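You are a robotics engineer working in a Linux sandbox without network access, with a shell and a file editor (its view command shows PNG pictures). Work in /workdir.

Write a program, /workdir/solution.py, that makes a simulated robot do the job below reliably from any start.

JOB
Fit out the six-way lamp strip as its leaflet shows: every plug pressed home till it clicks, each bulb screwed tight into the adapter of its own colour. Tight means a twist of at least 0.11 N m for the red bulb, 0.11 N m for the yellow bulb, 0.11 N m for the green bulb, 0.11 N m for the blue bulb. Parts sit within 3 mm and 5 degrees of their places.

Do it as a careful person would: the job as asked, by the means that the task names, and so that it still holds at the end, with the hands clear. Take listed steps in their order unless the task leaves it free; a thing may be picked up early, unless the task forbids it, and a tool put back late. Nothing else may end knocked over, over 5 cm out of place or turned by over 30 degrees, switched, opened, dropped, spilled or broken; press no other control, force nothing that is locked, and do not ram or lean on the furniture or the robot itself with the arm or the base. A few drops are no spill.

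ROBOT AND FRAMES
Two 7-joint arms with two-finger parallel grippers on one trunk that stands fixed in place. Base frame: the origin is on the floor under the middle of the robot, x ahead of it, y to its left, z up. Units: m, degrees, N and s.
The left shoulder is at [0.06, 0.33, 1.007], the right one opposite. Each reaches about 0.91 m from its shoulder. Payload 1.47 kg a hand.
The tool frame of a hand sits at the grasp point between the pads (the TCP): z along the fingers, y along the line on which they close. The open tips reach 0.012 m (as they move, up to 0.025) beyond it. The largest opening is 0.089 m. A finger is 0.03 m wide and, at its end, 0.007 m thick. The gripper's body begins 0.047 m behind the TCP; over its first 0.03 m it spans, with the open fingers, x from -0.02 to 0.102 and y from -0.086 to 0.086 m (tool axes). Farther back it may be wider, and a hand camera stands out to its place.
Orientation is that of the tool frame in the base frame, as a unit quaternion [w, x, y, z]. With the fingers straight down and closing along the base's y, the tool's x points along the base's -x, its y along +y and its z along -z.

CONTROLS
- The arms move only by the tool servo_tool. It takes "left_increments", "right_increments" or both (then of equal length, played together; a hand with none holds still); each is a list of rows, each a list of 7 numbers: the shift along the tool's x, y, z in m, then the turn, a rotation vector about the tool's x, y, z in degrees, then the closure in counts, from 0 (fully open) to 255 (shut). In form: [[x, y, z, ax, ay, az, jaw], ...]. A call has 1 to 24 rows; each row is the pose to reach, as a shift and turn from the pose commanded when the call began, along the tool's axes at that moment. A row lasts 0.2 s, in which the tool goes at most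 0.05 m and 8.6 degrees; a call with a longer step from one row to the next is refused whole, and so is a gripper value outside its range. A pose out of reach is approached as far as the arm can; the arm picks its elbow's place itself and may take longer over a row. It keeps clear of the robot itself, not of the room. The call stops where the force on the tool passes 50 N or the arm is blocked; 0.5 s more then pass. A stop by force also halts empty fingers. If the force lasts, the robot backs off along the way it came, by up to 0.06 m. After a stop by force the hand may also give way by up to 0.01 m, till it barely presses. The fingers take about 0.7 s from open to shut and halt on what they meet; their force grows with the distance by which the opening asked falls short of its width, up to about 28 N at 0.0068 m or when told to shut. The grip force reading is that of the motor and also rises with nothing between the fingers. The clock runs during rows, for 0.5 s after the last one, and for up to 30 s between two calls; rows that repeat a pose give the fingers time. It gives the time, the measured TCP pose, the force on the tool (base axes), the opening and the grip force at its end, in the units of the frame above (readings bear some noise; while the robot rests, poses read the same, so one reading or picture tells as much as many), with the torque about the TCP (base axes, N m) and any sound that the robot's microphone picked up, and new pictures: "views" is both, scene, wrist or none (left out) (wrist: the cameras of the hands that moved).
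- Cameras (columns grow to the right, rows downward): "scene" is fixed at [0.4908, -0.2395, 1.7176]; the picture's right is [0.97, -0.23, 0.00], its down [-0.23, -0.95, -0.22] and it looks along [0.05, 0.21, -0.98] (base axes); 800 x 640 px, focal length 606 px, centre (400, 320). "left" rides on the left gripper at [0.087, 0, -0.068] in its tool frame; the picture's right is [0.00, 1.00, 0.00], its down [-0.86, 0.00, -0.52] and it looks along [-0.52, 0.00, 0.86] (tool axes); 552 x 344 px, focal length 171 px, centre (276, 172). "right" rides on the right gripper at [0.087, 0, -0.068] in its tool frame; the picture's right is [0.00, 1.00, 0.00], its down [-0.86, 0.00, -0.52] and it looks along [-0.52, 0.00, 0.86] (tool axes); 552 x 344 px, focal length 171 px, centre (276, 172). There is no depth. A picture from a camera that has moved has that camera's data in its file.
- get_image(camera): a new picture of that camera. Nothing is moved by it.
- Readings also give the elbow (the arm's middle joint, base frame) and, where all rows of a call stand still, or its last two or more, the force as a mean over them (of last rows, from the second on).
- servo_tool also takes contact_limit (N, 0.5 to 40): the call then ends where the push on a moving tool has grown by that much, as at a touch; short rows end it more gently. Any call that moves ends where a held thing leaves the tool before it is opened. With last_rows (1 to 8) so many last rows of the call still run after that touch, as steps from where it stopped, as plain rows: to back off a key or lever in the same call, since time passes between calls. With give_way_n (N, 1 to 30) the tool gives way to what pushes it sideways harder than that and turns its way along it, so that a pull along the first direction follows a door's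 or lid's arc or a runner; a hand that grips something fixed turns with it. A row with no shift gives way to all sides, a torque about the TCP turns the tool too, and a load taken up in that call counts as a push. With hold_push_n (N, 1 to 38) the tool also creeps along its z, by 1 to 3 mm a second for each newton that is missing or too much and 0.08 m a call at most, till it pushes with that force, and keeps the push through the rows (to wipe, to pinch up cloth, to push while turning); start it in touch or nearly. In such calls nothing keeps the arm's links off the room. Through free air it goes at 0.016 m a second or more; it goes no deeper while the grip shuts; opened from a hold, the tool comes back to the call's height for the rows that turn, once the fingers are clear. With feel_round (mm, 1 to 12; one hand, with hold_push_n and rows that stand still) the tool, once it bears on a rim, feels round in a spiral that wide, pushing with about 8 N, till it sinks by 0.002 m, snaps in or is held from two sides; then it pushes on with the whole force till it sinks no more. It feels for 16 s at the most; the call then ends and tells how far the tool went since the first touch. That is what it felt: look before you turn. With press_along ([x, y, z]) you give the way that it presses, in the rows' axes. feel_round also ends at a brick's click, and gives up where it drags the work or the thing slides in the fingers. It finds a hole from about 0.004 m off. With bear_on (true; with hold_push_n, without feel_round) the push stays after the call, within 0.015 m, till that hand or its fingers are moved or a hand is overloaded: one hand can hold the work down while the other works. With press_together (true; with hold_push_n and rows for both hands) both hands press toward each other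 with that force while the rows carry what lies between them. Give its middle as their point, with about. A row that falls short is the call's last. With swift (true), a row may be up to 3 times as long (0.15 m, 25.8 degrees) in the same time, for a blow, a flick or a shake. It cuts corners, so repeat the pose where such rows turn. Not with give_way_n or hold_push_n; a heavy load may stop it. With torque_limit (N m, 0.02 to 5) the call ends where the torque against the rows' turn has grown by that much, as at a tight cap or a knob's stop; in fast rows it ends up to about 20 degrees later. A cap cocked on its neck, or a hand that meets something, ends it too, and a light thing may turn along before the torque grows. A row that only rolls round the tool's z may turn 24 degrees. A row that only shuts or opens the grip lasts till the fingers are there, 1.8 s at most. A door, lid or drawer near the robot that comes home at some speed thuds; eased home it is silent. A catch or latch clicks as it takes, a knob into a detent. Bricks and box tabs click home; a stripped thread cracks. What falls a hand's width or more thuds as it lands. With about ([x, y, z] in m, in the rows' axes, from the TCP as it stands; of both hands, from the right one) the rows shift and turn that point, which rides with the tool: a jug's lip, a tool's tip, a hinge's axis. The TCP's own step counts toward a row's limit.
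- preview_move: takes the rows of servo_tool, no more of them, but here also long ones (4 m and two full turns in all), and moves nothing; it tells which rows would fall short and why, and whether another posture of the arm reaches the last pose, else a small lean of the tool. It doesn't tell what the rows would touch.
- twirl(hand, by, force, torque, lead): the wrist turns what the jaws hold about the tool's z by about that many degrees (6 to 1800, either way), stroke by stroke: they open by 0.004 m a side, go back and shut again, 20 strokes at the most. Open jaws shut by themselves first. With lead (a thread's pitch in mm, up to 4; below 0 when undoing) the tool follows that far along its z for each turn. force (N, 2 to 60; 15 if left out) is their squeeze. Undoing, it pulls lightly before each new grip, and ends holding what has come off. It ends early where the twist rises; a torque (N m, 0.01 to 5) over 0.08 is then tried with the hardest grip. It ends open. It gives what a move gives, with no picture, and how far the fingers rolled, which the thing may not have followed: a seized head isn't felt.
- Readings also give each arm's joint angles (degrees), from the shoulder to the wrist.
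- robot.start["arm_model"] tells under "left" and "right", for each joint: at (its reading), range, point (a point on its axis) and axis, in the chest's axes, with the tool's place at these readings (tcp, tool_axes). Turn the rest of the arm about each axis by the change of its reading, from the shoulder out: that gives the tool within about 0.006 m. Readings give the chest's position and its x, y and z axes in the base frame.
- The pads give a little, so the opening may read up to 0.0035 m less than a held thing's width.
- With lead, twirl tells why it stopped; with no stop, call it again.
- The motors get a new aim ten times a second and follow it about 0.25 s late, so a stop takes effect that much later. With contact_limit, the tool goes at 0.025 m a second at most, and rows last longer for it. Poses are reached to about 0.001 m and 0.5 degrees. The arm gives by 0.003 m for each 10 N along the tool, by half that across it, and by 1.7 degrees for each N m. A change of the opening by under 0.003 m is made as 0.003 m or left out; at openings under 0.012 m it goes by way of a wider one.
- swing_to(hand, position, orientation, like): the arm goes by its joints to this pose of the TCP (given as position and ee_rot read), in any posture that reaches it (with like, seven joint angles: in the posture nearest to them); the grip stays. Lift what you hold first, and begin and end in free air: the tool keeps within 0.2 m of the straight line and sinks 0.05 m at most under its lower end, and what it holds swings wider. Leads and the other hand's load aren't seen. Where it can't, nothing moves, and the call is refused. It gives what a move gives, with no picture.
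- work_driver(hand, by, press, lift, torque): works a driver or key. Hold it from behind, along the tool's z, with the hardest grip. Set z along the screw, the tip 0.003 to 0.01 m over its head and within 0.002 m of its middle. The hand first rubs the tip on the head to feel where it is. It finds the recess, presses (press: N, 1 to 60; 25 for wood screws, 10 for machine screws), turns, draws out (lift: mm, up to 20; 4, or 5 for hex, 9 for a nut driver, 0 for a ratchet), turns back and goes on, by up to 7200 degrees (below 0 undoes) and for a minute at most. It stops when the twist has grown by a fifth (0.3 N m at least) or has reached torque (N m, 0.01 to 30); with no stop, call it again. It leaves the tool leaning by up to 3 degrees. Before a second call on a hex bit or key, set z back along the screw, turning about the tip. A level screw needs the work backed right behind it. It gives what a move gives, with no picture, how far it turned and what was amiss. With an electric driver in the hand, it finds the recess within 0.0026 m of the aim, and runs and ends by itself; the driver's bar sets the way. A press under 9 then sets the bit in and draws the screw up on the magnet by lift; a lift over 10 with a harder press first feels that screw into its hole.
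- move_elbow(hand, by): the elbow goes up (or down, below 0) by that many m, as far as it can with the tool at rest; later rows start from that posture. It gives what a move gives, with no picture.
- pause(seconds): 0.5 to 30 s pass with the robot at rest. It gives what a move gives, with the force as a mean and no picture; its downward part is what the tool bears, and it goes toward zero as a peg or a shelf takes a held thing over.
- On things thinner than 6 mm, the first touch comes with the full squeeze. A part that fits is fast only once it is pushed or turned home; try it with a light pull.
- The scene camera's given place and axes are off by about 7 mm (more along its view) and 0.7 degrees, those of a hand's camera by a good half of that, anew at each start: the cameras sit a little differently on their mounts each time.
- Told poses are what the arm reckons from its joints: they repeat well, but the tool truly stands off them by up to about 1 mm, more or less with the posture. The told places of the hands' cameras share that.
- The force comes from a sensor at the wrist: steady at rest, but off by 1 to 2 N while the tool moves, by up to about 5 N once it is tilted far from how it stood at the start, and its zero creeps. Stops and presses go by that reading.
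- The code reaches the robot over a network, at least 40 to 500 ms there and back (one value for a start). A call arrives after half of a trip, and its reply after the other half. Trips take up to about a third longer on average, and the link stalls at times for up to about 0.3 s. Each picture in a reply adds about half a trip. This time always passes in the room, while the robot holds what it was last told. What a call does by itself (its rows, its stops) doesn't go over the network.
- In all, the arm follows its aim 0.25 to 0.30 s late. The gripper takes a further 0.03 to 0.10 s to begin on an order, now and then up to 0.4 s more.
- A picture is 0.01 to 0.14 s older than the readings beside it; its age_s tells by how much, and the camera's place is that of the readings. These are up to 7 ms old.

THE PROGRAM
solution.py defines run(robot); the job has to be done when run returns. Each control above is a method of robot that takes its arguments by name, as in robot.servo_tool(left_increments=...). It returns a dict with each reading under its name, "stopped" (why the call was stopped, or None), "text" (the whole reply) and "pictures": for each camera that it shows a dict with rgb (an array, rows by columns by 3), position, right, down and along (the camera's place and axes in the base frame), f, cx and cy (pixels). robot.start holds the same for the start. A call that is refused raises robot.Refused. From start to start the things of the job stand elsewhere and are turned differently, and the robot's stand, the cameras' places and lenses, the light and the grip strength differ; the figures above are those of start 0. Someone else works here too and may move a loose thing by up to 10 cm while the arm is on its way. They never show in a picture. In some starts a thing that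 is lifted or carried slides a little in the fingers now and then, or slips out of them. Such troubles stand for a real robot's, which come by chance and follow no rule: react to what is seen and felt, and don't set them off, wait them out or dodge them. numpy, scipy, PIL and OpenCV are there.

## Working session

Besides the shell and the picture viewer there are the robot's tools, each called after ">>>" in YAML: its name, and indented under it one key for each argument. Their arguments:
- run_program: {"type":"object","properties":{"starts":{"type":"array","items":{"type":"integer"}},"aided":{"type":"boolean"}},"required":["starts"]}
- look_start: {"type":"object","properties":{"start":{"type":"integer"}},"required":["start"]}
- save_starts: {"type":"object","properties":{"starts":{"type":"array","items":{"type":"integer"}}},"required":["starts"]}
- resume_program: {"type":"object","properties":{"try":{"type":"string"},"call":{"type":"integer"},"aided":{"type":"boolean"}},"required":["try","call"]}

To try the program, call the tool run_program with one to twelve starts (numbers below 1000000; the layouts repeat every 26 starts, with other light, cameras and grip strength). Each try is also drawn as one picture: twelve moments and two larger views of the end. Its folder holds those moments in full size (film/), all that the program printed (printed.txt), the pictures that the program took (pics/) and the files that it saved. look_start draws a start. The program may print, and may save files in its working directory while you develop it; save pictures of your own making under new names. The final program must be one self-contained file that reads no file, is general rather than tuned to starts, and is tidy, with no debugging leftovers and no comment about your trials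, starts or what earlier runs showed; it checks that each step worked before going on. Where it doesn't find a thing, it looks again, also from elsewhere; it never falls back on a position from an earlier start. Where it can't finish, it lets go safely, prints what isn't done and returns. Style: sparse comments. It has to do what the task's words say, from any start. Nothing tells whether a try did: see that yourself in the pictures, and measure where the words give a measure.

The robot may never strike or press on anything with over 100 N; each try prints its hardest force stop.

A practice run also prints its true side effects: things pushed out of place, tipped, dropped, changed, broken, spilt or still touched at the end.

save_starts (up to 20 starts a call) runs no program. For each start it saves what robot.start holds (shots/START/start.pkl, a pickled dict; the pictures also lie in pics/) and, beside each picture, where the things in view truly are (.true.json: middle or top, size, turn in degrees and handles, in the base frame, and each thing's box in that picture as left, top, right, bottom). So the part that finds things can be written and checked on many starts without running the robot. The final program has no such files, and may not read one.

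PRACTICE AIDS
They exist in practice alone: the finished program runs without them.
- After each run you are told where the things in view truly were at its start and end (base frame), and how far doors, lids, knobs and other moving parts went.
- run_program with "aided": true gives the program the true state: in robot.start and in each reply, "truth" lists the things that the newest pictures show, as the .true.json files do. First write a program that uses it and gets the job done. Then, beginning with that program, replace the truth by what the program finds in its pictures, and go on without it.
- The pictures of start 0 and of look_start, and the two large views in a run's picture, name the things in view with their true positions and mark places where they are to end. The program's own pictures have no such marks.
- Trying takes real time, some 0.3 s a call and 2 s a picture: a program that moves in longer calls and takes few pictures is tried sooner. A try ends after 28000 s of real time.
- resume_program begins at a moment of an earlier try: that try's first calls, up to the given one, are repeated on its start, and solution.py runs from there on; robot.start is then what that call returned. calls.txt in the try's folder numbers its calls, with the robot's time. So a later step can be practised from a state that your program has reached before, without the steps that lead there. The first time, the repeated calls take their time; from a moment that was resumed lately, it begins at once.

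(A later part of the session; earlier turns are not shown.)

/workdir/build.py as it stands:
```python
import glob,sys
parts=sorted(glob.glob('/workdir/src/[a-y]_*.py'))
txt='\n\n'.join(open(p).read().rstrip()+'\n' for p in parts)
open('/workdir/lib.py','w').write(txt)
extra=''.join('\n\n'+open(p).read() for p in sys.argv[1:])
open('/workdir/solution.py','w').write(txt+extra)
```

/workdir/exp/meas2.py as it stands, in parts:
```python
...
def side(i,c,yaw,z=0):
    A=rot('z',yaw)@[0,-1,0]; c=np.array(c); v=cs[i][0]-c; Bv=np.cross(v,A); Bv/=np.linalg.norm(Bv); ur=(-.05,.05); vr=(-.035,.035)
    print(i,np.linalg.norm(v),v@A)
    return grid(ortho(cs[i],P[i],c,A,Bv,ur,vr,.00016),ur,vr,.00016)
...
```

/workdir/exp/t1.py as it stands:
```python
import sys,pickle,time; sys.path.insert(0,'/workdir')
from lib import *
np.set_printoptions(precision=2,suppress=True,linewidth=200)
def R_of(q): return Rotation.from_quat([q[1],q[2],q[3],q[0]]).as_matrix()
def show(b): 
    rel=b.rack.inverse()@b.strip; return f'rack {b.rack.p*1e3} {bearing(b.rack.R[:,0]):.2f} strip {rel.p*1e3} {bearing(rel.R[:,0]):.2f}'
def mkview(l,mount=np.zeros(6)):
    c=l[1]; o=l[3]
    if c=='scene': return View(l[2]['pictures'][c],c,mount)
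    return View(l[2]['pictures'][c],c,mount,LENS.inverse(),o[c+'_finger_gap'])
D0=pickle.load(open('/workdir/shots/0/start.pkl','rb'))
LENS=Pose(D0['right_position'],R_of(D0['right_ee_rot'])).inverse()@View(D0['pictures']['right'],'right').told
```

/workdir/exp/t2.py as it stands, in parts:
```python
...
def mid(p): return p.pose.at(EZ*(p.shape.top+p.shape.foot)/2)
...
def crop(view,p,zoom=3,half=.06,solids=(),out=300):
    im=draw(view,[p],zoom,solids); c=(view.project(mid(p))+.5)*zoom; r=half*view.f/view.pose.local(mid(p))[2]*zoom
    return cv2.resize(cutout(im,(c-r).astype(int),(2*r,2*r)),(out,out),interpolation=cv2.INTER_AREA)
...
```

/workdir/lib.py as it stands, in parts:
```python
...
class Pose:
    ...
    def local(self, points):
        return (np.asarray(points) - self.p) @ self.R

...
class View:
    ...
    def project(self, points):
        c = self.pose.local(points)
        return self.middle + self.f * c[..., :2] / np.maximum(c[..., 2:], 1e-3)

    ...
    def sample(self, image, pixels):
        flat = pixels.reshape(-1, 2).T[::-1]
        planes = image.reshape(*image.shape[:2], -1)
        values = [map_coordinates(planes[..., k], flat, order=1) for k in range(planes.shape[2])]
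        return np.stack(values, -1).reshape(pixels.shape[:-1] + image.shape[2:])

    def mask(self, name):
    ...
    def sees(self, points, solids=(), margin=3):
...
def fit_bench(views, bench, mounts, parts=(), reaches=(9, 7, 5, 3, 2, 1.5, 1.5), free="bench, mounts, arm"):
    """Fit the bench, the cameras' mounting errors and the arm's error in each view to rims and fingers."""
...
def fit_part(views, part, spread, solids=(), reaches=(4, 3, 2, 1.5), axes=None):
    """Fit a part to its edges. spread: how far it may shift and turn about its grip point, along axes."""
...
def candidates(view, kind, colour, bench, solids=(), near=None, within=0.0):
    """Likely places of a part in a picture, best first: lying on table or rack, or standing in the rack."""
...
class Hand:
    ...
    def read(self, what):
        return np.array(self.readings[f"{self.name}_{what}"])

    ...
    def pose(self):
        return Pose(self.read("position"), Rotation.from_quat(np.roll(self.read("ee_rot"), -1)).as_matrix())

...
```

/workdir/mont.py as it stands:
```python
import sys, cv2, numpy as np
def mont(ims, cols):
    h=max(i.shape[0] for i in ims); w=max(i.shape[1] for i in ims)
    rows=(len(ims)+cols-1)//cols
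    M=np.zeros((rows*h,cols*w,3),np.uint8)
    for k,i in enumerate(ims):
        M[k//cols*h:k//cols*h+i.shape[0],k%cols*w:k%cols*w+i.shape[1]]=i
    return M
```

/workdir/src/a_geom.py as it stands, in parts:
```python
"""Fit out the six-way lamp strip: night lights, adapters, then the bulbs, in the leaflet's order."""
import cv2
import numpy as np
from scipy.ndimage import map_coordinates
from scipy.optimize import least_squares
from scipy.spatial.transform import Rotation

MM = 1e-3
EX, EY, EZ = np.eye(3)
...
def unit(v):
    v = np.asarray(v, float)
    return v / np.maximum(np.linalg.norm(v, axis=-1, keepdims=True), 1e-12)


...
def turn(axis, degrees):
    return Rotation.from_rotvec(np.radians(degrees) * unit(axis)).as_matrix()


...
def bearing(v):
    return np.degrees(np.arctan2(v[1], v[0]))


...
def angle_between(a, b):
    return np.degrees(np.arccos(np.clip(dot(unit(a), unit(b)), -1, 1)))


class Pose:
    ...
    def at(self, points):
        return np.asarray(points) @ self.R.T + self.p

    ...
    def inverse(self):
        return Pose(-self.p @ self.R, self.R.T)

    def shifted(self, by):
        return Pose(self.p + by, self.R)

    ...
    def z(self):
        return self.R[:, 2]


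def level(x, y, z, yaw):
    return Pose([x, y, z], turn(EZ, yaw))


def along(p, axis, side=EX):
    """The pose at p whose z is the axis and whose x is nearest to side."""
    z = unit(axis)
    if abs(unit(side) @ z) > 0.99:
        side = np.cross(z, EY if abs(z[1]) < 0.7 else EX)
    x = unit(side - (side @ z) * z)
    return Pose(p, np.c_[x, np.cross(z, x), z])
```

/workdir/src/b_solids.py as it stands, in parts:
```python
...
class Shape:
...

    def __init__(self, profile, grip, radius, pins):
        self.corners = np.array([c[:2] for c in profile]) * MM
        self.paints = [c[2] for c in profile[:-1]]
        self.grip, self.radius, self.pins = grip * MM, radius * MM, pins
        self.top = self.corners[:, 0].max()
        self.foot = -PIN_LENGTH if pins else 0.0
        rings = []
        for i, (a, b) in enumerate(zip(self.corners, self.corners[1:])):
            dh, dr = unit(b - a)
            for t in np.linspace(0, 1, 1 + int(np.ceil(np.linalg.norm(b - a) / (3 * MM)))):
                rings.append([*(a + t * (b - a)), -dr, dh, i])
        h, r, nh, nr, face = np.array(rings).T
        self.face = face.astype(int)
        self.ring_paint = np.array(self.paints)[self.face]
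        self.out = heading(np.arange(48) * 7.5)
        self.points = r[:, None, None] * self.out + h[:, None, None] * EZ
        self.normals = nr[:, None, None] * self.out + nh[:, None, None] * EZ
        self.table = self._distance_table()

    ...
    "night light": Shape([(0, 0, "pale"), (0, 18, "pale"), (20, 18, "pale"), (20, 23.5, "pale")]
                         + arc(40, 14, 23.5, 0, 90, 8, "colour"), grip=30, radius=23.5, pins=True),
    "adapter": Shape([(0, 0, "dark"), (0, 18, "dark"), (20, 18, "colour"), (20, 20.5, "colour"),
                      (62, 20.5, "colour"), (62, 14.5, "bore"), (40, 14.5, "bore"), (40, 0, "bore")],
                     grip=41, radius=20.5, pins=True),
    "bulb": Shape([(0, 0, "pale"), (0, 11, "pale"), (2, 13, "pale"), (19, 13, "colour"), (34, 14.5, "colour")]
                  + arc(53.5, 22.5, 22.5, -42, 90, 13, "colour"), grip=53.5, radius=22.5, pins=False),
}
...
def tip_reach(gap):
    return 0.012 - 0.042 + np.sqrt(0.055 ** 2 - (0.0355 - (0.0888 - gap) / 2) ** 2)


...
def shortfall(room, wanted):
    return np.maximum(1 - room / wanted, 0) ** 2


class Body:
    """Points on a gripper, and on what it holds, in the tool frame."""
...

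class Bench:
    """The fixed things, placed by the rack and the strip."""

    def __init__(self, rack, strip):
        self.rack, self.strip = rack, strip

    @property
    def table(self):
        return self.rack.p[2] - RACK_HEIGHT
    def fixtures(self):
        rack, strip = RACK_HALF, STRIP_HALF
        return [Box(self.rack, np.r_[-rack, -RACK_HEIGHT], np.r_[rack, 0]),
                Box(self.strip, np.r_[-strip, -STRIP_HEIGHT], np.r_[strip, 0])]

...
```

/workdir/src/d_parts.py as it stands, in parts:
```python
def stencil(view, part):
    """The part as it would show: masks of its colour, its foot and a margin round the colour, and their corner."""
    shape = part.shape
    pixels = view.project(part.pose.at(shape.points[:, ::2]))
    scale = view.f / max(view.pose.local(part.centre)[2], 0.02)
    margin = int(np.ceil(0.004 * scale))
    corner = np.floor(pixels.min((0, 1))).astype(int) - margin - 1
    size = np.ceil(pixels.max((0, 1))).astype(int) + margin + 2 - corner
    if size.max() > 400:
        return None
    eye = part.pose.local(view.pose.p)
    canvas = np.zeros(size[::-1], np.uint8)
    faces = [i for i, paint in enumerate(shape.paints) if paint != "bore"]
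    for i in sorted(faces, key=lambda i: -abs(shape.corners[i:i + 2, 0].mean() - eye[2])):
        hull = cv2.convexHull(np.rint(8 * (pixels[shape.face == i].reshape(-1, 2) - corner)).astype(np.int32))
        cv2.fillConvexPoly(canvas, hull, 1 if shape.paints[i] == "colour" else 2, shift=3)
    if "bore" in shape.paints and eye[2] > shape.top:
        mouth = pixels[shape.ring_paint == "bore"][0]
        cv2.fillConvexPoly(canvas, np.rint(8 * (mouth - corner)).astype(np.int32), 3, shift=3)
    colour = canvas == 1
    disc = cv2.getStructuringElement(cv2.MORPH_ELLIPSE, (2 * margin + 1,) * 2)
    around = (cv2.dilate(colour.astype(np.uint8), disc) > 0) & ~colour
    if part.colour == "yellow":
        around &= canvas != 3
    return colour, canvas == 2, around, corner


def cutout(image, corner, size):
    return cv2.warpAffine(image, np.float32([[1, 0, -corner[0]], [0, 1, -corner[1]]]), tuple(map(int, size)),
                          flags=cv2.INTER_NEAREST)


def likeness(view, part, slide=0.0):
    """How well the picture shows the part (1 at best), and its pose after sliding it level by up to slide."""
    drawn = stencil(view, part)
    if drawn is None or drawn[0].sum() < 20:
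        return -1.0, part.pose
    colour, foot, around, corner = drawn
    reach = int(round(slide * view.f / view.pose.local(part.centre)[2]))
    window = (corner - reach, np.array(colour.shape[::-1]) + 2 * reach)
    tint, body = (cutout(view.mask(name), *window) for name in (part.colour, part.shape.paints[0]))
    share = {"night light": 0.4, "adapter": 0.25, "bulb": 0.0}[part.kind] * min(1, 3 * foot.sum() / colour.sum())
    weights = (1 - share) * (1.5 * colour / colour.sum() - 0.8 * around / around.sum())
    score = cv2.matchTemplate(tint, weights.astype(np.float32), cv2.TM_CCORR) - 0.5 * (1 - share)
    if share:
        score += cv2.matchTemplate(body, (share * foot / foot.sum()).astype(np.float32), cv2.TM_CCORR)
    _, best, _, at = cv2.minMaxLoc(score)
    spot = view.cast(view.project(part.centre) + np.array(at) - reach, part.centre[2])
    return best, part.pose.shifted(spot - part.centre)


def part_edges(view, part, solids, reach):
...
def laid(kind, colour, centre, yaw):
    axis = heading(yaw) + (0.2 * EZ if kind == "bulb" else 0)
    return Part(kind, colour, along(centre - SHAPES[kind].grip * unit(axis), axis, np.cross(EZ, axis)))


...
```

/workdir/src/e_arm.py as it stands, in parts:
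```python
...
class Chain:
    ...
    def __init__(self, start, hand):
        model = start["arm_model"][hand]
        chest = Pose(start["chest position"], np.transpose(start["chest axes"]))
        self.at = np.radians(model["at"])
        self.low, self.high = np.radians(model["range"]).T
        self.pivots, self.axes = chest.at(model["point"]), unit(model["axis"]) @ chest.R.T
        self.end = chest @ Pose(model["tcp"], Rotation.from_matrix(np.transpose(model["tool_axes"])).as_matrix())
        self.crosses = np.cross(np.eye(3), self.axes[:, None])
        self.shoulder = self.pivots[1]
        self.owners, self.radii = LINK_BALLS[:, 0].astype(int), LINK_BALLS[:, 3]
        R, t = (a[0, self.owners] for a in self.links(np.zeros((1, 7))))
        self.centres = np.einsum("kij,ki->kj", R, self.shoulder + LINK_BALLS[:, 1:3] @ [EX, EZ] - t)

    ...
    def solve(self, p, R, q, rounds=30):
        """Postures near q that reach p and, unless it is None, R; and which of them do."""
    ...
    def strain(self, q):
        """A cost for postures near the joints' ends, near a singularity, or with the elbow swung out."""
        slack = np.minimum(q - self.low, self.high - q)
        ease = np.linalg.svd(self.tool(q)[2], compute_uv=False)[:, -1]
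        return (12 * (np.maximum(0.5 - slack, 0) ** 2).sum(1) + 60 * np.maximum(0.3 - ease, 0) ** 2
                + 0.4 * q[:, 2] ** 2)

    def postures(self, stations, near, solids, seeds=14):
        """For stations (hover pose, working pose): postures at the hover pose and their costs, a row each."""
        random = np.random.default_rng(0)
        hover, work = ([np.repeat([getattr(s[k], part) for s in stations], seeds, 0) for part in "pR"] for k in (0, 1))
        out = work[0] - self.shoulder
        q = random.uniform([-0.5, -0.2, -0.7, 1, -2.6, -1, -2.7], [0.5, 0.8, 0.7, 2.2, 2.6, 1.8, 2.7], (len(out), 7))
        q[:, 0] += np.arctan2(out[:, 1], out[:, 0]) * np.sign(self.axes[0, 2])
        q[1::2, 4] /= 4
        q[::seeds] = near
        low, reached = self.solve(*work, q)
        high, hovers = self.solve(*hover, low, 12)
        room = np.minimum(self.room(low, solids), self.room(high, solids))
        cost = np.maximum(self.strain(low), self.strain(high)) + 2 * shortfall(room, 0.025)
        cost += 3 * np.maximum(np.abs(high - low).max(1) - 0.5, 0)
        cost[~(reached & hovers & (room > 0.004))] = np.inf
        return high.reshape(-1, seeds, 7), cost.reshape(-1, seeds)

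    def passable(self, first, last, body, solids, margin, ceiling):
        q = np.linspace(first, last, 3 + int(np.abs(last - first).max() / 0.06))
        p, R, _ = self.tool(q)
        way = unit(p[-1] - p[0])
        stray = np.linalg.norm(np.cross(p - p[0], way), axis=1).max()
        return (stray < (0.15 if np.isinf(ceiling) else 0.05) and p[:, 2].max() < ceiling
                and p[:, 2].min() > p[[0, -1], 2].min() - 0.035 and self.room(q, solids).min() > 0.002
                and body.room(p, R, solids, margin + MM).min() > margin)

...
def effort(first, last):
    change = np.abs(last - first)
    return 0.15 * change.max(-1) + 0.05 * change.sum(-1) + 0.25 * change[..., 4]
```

```bash
cd /workdir
cat > src/g_plan.py <<'EOF'
# ---------------------------------------------------------------- planning

# A slant is the angle between the fingers and the part's axis; below zero the camera is on the foot's side.
TOP_SLANTS = (0, 12, -12, 24, -24, 36, -36)
SIDE_SLANTS = (58, 66, 74, 50, 82, -50, -66, -78)
ANY_SLANTS = (90, -90, 78, -78, 102, -102, 66, -66, 114, -114)
APPROACH, LIFT, ENOUGH_ROOM = 0.05, 0.04, 0.006


def about(centre, axis, degrees):
    R = turn(axis, degrees)
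    return Pose(centre - R @ centre, R)


def room_at(body, tools, solids, shifts):
    p, R = np.array([t.p for t in tools]), np.array([t.R for t in tools])
    return np.min([body.room(p + shift(R), R, solids, ENOUGH_ROOM) for shift in shifts], 0)


def holds(part, slants):
    """Ways to hold a part: its pose in the tool frame, and a cost."""
    shape, tip = part.shape, tip_reach(2 * part.shape.radius)
    for slant in slants:
        axis = turn(EY, -slant) @ -EZ
        for k, height in enumerate(shape.holds):
            for depth in (0.0105, 0.0065):
                cost = 0.25 * k + 0.4 * (depth < 0.01) + 0.008 * abs(abs(slant) - abs(slants[0]))
                yield along((tip - depth) * EZ - height * axis, axis, EY), cost


def grasps(part, inside, solids):
    """Clear tool poses that give this hold: (cost, tool, opening, roll about the part's axis)."""
    frame = part.pose if part.upright else along(part.pose.p, part.pose.z, np.cross(EZ, part.pose.z))
    tools = {roll: frame @ level(0, 0, 0, roll) @ inside.inverse() for roll in range(0, 360, 15 if part.upright else 10)}
    tools = {roll: tool for roll, tool in tools.items() if tool.z[2] < -0.6 and abs(tool.R[2, 1]) < 0.66}
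    best = {}
    for play in (0.006, 0.004, 0.0025) if tools else ():
        opening = 2 * (part.shape.radius + play)
        growth = tip_reach(2 * part.shape.radius) - tip_reach(opening)
        shifts = [lambda R, back=back: back * R[:, :, 2] for back in (growth, -0.02)]
        room = np.minimum(room_at(gripper(opening), tools.values(), solids, shifts), play)
        for (roll, tool), r in zip(tools.items(), room):
            cost = 4 * shortfall(r, ENOUGH_ROOM) + 1.5 * tool.R[2, 1] ** 2
            if r > 0.0005 and cost < best.get(roll, [np.inf])[0]:
                best[roll] = (cost, tool, opening, roll)
    return sorted(best.values(), key=lambda g: g[0])


class Goal:
    """Places for a part. keyed: it fits only as given or half a turn on; sweep: how far it must turn there."""

    def __init__(self, sites, slants, entry, keyed=False, sweep=0):
        self.sites, self.slants, self.entry, self.keyed, self.sweep = sites, slants, entry, keyed, sweep

    def seats(self, part, inside, solids):
        """Clear tool poses that put the part there: (cost, tool, site, roll about the part's axis)."""
        rolls = np.arange(0, 360, 15)
        body, seats = gripper(2 * part.shape.radius + 0.007, fine=False), []
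        for site in self.sites:
            if site.z[2] > 0.9:
                tools = [site @ level(0, 0, 0, roll) @ inside.inverse() for roll in rolls]
            else:
                tools = [site @ level(0, 0, 0, roll) @ inside.inverse() for roll in rolls]
                tools = [min(tools, key=lambda t: t.z[2])]
            room = room_at(body, tools, solids, [lambda R: 0])
            wide = np.min([np.roll(room, k) for k in range(-(self.sweep // 15), self.sweep // 15 + 1)], 0)
            seats += [(3 * shortfall(r, ENOUGH_ROOM), tool, site, roll)
                      for r, tool, roll in zip(wide, tools, rolls) if r > 0.0005]
        return seats

    def station(self, tool, site):
        """The hover pose, then the poses that the arm has to reach."""
        return [tool.shifted(self.entry * EZ), tool] + [about(site.p, site.z, k * self.sweep) @ tool
                                                        for k in (-1, 1) if self.sweep]


def within_reach(hand, options, count):
    """The best few options, judged also by how far out the wrist is."""
    spans = [np.linalg.norm(o[1].at(-0.247 * EZ) - hand.chain.shoulder) for o in options]
    ranked = sorted((o[0] + 12 * max(span - 0.62, 0.36 - span, 0) + 0.3 * o[1].z[:2] @ unit(hand.chain.shoulder - o[1].p)[:2], k)
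                    for k, (o, span) in enumerate(zip(options, spans)) if 0.2 < span < 0.725)
    return [options[k] for _, k in ranked[:count]]


class Plan:
    def __init__(self, cost, hand, part, tool, opening, posture, goal):
        self.cost, self.hand, self.part, self.goal = cost, hand, part, goal
        self.tool, self.opening, self.posture = tool, opening, posture


def plan_move(part, goal, hands, solids, luck):
    """The cheapest way to take a part that also lets the same hand put it at the goal, or None."""
    ways = []
    for inside, cost in holds(part, goal.slants):
        picks = grasps(part, inside, solids)
        if picks:
            ways.append((cost + picks[0][0] + luck(), cost, inside, picks))
    best = None
    for least, cost, inside, picks in sorted(ways, key=lambda w: w[0]):
        if best and best.cost < least + 0.8:
            break
        seats = goal.seats(part, inside, solids)
        for hand in hands:
            near_seats, near_picks = within_reach(hand, seats, 16), within_reach(hand, picks, 24 if part.upright else 3)
            if not (near_seats and near_picks):
                continue
            q_pick, pick_cost = hand.chain.postures([(g[1] @ Pose(-APPROACH * EZ), g[1]) for g in near_picks], hand.q, solids)
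            q_seat, seat_cost = hand.chain.postures([goal.station(*s[1:3]) for s in near_seats], hand.q, solids)
            pick_cost += np.array([[g[0] + luck()] for g in near_picks]) + 0.3 * effort(hand.q, q_pick)
            seat_cost += np.array([[s[0]] for s in near_seats])
            carry = np.array([[np.linalg.norm(g[1].p - s[1].p) + (np.inf if goal.keyed and (g[3] - s[3]) % 180 else 0)
                               for s in near_seats] for g in near_picks])
            total = pick_cost + (seat_cost + carry[:, None, :, None] + effort(q_pick[:, :, None, None], q_seat)).min((2, 3))
            i, k = np.unravel_index(total.argmin(), total.shape)
            whole = total[i, k] + least - picks[0][0] + 0.5 * hand.parked
            if whole < (best.cost if best else np.inf):
                best = Plan(whole, hand, part, *near_picks[i][1:3], q_pick[i, k], goal)
    return best
EOF
python3 - <<'EOF'
s=open('/workdir/src/e_arm.py').read()
i=s.index('    def postures'); j=s.index('    def passable')
s=s[:i]+'''    def postures(self, stations, near, solids, seeds=12):
        """For stations (hover pose, working pose, further poses): postures at the hover pose and their costs."""
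        hover, work, *further = ([np.repeat([getattr(pose, k) for pose in poses], seeds, 0) for k in "pR"]
                                 for poses in zip(*stations))
        out = work[0] - self.shoulder
        q = self.random.uniform([-0.5, -0.2, -0.7, 1, -2.6, -1, -2.7], [0.5, 0.8, 0.7, 2.2, 2.6, 1.8, 2.7], (len(out), 7))
        q[:, 0] += np.arctan2(out[:, 1], out[:, 0]) * np.sign(self.axes[0, 2])
        q[1::2, 4] /= 4
        q[::seeds] = near
        q, fine = self.solve(*work, q, 25)
        cost, room = self.strain(q), self.room(q, solids)
        for p, R in (*further, hover):
            moved, reached = self.solve(p, R, q, 8)
            fine &= reached
            change = np.abs(moved - q).max(1) - np.linalg.norm(R - work[1], axis=(1, 2))
            cost = np.maximum(cost, self.strain(moved) + 3 * np.maximum(change - 0.5, 0))
            room = np.minimum(room, self.room(moved, solids))
        cost = np.where(fine & (room > 0.004), cost + 2 * shortfall(room, 0.025), np.inf)
        return moved.reshape(-1, seeds, 7), cost.reshape(-1, seeds)

'''+s[j:]
s=s.replace('''        self.shoulder = self.pivots[1]
''','''        self.shoulder, self.random = self.pivots[1], np.random.default_rng(0)
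''')
open('/workdir/src/e_arm.py','w').write(s)
s=open('/workdir/src/b_solids.py').read()
s=s.replace('def __init__(self, profile, grip, radius, pins):','def __init__(self, profile, holds, radius, pins):')
s=s.replace('self.grip, self.radius, self.pins = grip * MM, radius * MM, pins','self.holds, self.radius, self.pins = np.array(holds) * MM, radius * MM, pins\n        self.grip = self.holds[0]')
s=s.replace('grip=30,','holds=(31, 36),').replace('grip=41,','holds=(42, 50),').replace('grip=53.5,','holds=(53.5,),')
s=s.replace('''class Bench:''','''@lru_cache
def gripper(gap, fine=True):
    return Body(gap, fine=fine)


class Bench:''')
open('/workdir/src/b_solids.py','w').write(s)
s=open('/workdir/src/a_geom.py').read()
s=s.replace('import cv2','from functools import lru_cache\n\nimport cv2').replace('from scipy.optimize import least_squares\n','')
open('/workdir/src/a_geom.py','w').write(s)
EOF
cat > exp/t13.py <<'EOF'
from t2 import *
b,m=pickle.load(open('tmp/b0.pkl','rb'))
L=pickle.load(open('runs/005_start0/log.pkl','rb')); L2=pickle.load(open('runs/010_start0/log.pkl','rb')); L3=pickle.load(open('runs/006_start0/log.pkl','rb'))
V=[mkview(l) for l in L if l[1]=='right']; sv=mkview(pickle.load(open('runs/004_start0/log.pkl','rb'))[0])
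b,m=fit_bench(V+[sv],b,m); W=[mkview(l) for l in L3[:2]]
for v in W: fit_bench([v],b,m,free='arm')
ims=[]
for c in('red','yellow','blue','green'):
    p=candidates(sv,'bulb',c,b)[0]; vs=[v for v in V if unit(v.pose.p-p.centre)[2]>.7]
    p=fit_part(vs,p,[.02,.02,.01,.3,.3,.5],b.fixtures(),reaches=(5,4,3,2,2,1.5)); print(c,p.centre*1e3,mid(p)*1e3,angle_between(p.pose.z,EZ),bearing(p.pose.z),p.score)
    for v in sorted(V+W,key=lambda v:np.linalg.norm(v.pose.p-p.centre)*(1+3*abs(unit(v.pose.p-p.centre)@p.pose.z))+(not v.sees(p.pose.at([[0,0,0],[0,0,.07]]),margin=8).all()))[:2]:
        e=unit(v.pose.p-p.centre); side=unit(np.cross(p.pose.z,e)); h,r=np.meshgrid(np.arange(-8,82,.2),np.arange(-27,27,.2))
        im=v.sample(v.rgb,v.project(p.pose.p+h[...,None]*MM*p.pose.z+r[...,None]*MM*side)).clip(0,255).astype(np.uint8)[...,::-1].copy()
        for hh in range(0,80,10): cv2.line(im,((hh+8)*5,0),((hh+8)*5,12),(255,255,255),1)
        for s in(-1,1): cv2.polylines(im,[np.rint(np.c_[p.shape.corners[:,0]*5e3+40,135+s*p.shape.corners[:,1]*5e3]).astype(np.int32)],False,(255,0,255),1)
        ims.append(im)
cv2.imwrite('tmp/a.png',mont(ims,4))
EOF
python3 build.py; python3 exp/t13.py
```

```text
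red [ 476.38 -146.83  752.24] [ 483.   -159.98  747.38] 71.73589514648782 116.70155708635124 0.7619047619047619
yellow [490.07 154.82 755.92] [479.12 143.86 755.68] 89.11735002362576 45.00532636698174 0.5885245901639344
blue [599.6    4.54 752.37] [597.03  19.5  749.23] 78.29453703227865 -80.25841264472551 0.6352112676056338
green [345.87  -1.92 751.28] [355.73 -13.79 752.76] 95.45428746351838 129.73911820692473 0.680379746835443
```

View /workdir/tmp/a.png

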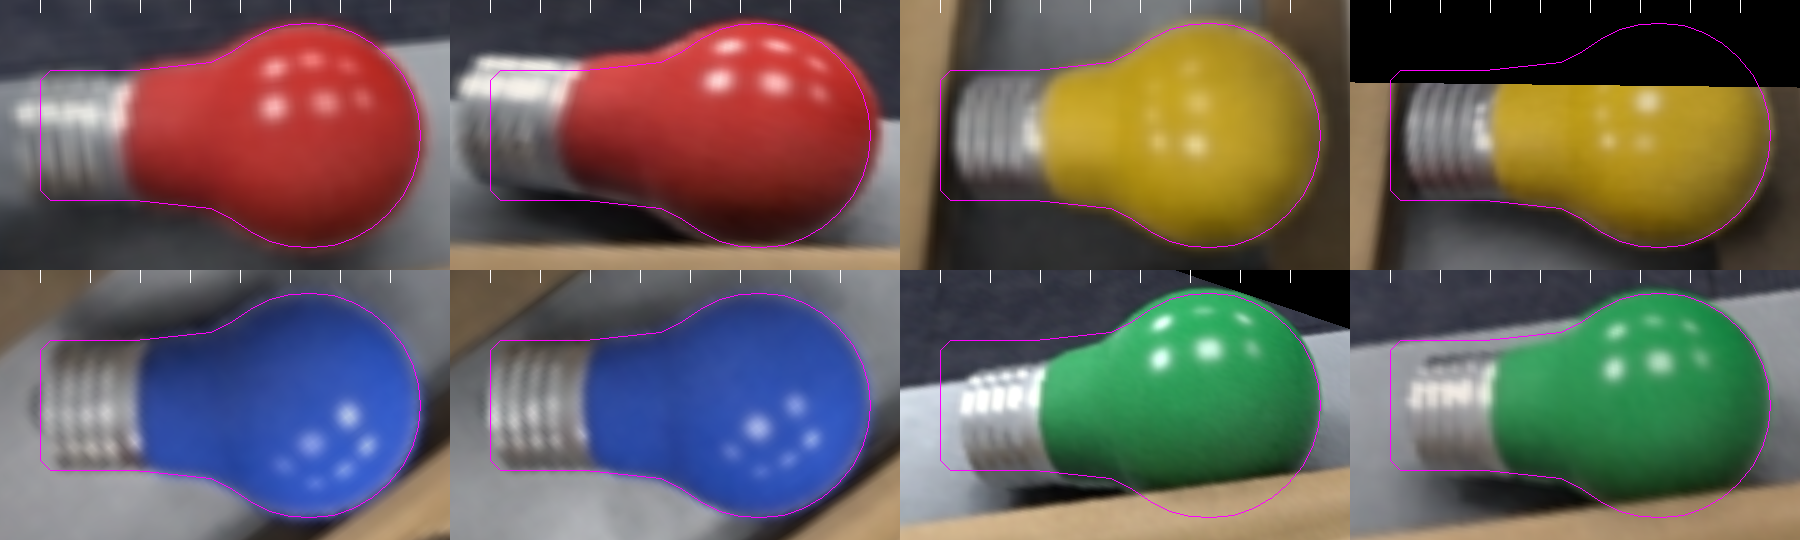

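```bash
cd /workdir && python3 - <<'EOF'
s=open('/workdir/src/b_solids.py').read()
s=s.replace('''[(0, 0, "pale"), (0, 11, "pale"), (2, 13, "pale"), (19, 13, "colour"), (34, 14.5, "colour")]''','''[(0, 0, "bore"), (0, 6, "bore"), (4, 12.5, "pale"), (22, 12.8, "colour"), (35.5, 14.7, "colour")]''').replace('22.5, 22.5, -42, 90, 13','22.5, 22.5, -44, 90, 13')
open('/workdir/src/b_solids.py','w').write(s)
s=open('/workdir/src/d_parts.py').read()
s=s.replace('''    tint, body = (cutout(view.mask(name), *window) for name in (part.colour, part.shape.paints[0]))''','''    tint, body = (cutout(view.mask(name), *window) for name in (part.colour, part.shape.paints[2 * (part.kind == "bulb")]))''')
s=s.replace('if "bore" in shape.paints and eye[2] > shape.top:','if part.kind == "adapter" and eye[2] > shape.top:')
open('/workdir/src/d_parts.py','w').write(s)
EOF
cat > exp/t13.py <<'EOF'
from t2 import *
b,m=pickle.load(open('tmp/b0.pkl','rb'))
L=pickle.load(open('runs/005_start0/log.pkl','rb')); L2=pickle.load(open('runs/010_start0/log.pkl','rb')); L3=pickle.load(open('runs/006_start0/log.pkl','rb'))
V=[mkview(l) for l in L if l[1]=='right']; sv=mkview(pickle.load(open('runs/004_start0/log.pkl','rb'))[0])
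b,m=fit_bench(V+[sv],b,m); W=[mkview(l) for l in L3[:2]+pickle.load(open('runs/004_start0/log.pkl','rb')) if l[1]=='right']
for v in W: fit_bench([v],b,m,free='arm')
ims=[]; RES=[]
for c in('red','yellow','blue','green'):
    p0=candidates(sv,'bulb',c,b)[0]; vs=[v for v in V+W if unit(v.pose.p-p0.centre)[2]>.6]
    for sp in(.3,.06,.001):
      p=laid('bulb',c,p0.centre,bearing(p0.pose.z)); 
      p=fit_part(vs,p,[.02,.02,.01,sp,sp,.5],b.fixtures(),reaches=(5,4,3,2,2,1.5)); print(c,len(vs),p.centre*1e3,mid(p)*1e3,'%.1f %.1f %.2f'%(angle_between(p.pose.z,EZ),bearing(p.pose.z),p.score))
    for v in vs:
        pts,g,off,ok,pa=part_edges(v,p,b.fixtures(),2.5); loc=p.pose.local(pts); gl=unit(g)@p.pose.R
        RES.append(np.c_[loc[:,2]*1e3,np.hypot(*loc[:,:2].T)*1e3,off/np.linalg.norm(g,axis=1)*1e3,gl[:,2]][ok])
    for v in sorted(V+W,key=lambda v:np.linalg.norm(v.pose.p-p.centre)*(1+3*abs(unit(v.pose.p-p.centre)@p.pose.z))+(not v.sees(p.pose.at([[0,0,0],[0,0,.07]]),margin=8).all()))[:2]:
        ims.append(crop(v,p,6,.05,b.fixtures(),400))
cv2.imwrite('tmp/a.png',mont(ims,4))
r=np.vstack(RES)
for name,sel in(('side',abs(r[:,3])<.7),('up',r[:,3]>.7),('down',r[:,3]<-.7)):
    q=r[sel]; key=np.c_[np.rint(q[:,0]/4)*4,np.rint(q[:,1]/4)*4]
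    print('  ',name,' '.join('%d,%d:%.1f'%(*u,np.median(q[(key==u).all(1),2])) for u in np.unique(key,axis=0) if (key==u).all(1).sum()>12))
EOF
python3 build.py; python3 exp/t13.py
```

```text
red 13 [ 476.8  -146.49  753.29] [ 484.06 -159.72  749.77] 76.9 118.7 0.77
red 13 [ 476.8  -146.49  753.29] [ 484.06 -159.73  749.79] 77.0 118.8 0.78
red 13 [ 476.64 -146.63  752.96] [ 484.17 -159.83  749.92] 78.7 119.7 0.75
yellow 22 [490.67 154.94 756.32] [479.11 144.98 753.61] 80.0 40.7 0.72
yellow 22 [490.67 154.94 756.32] [479.11 144.98 753.61] 79.9 40.7 0.72
yellow 22 [490.64 154.89 756.39] [479.08 145.01 753.35] 78.7 40.5 0.73
blue 21 [599.79   4.18 752.32] [596.98  19.18 749.61] 79.9 -79.4 0.83
blue 21 [599.79   4.18 752.32] [596.98  19.18 749.61] 79.9 -79.4 0.83
blue 21 [599.77   4.15 752.5 ] [597.04  19.1  749.47] 78.7 -79.6 0.85
green 17 [346.56  -1.76 752.8 ] [354.54 -14.65 749.56] 77.9 121.8 0.62
green 17 [346.56  -1.76 752.8 ] [354.54 -14.65 749.56] 77.9 121.8 0.62
green 17 [346.49  -1.77 752.73] [354.58 -14.64 749.69] 78.7 122.2 0.63
   side 4,12:-0.4 8,12:-0.2 12,12:-0.1 16,12:-0.2 20,12:-0.3 24,12:-0.1 28,12:0.3 32,12:0.2 32,16:0.2 36,16:0.7 40,16:-0.0 40,20:-0.4 44,20:-0.3 48,20:-0.3 48,24:-0.4 52,24:-0.4 60,20:-0.2 60,24:-0.3 64,20:-0.2 68,16:-0.3 68,20:-0.4
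   up 68,16:-0.4 72,12:-0.4 72,16:-0.3 76,4:-0.5 76,8:-0.5
   down 4,12:-1.0 20,12:-1.0 24,12:-0.9
```

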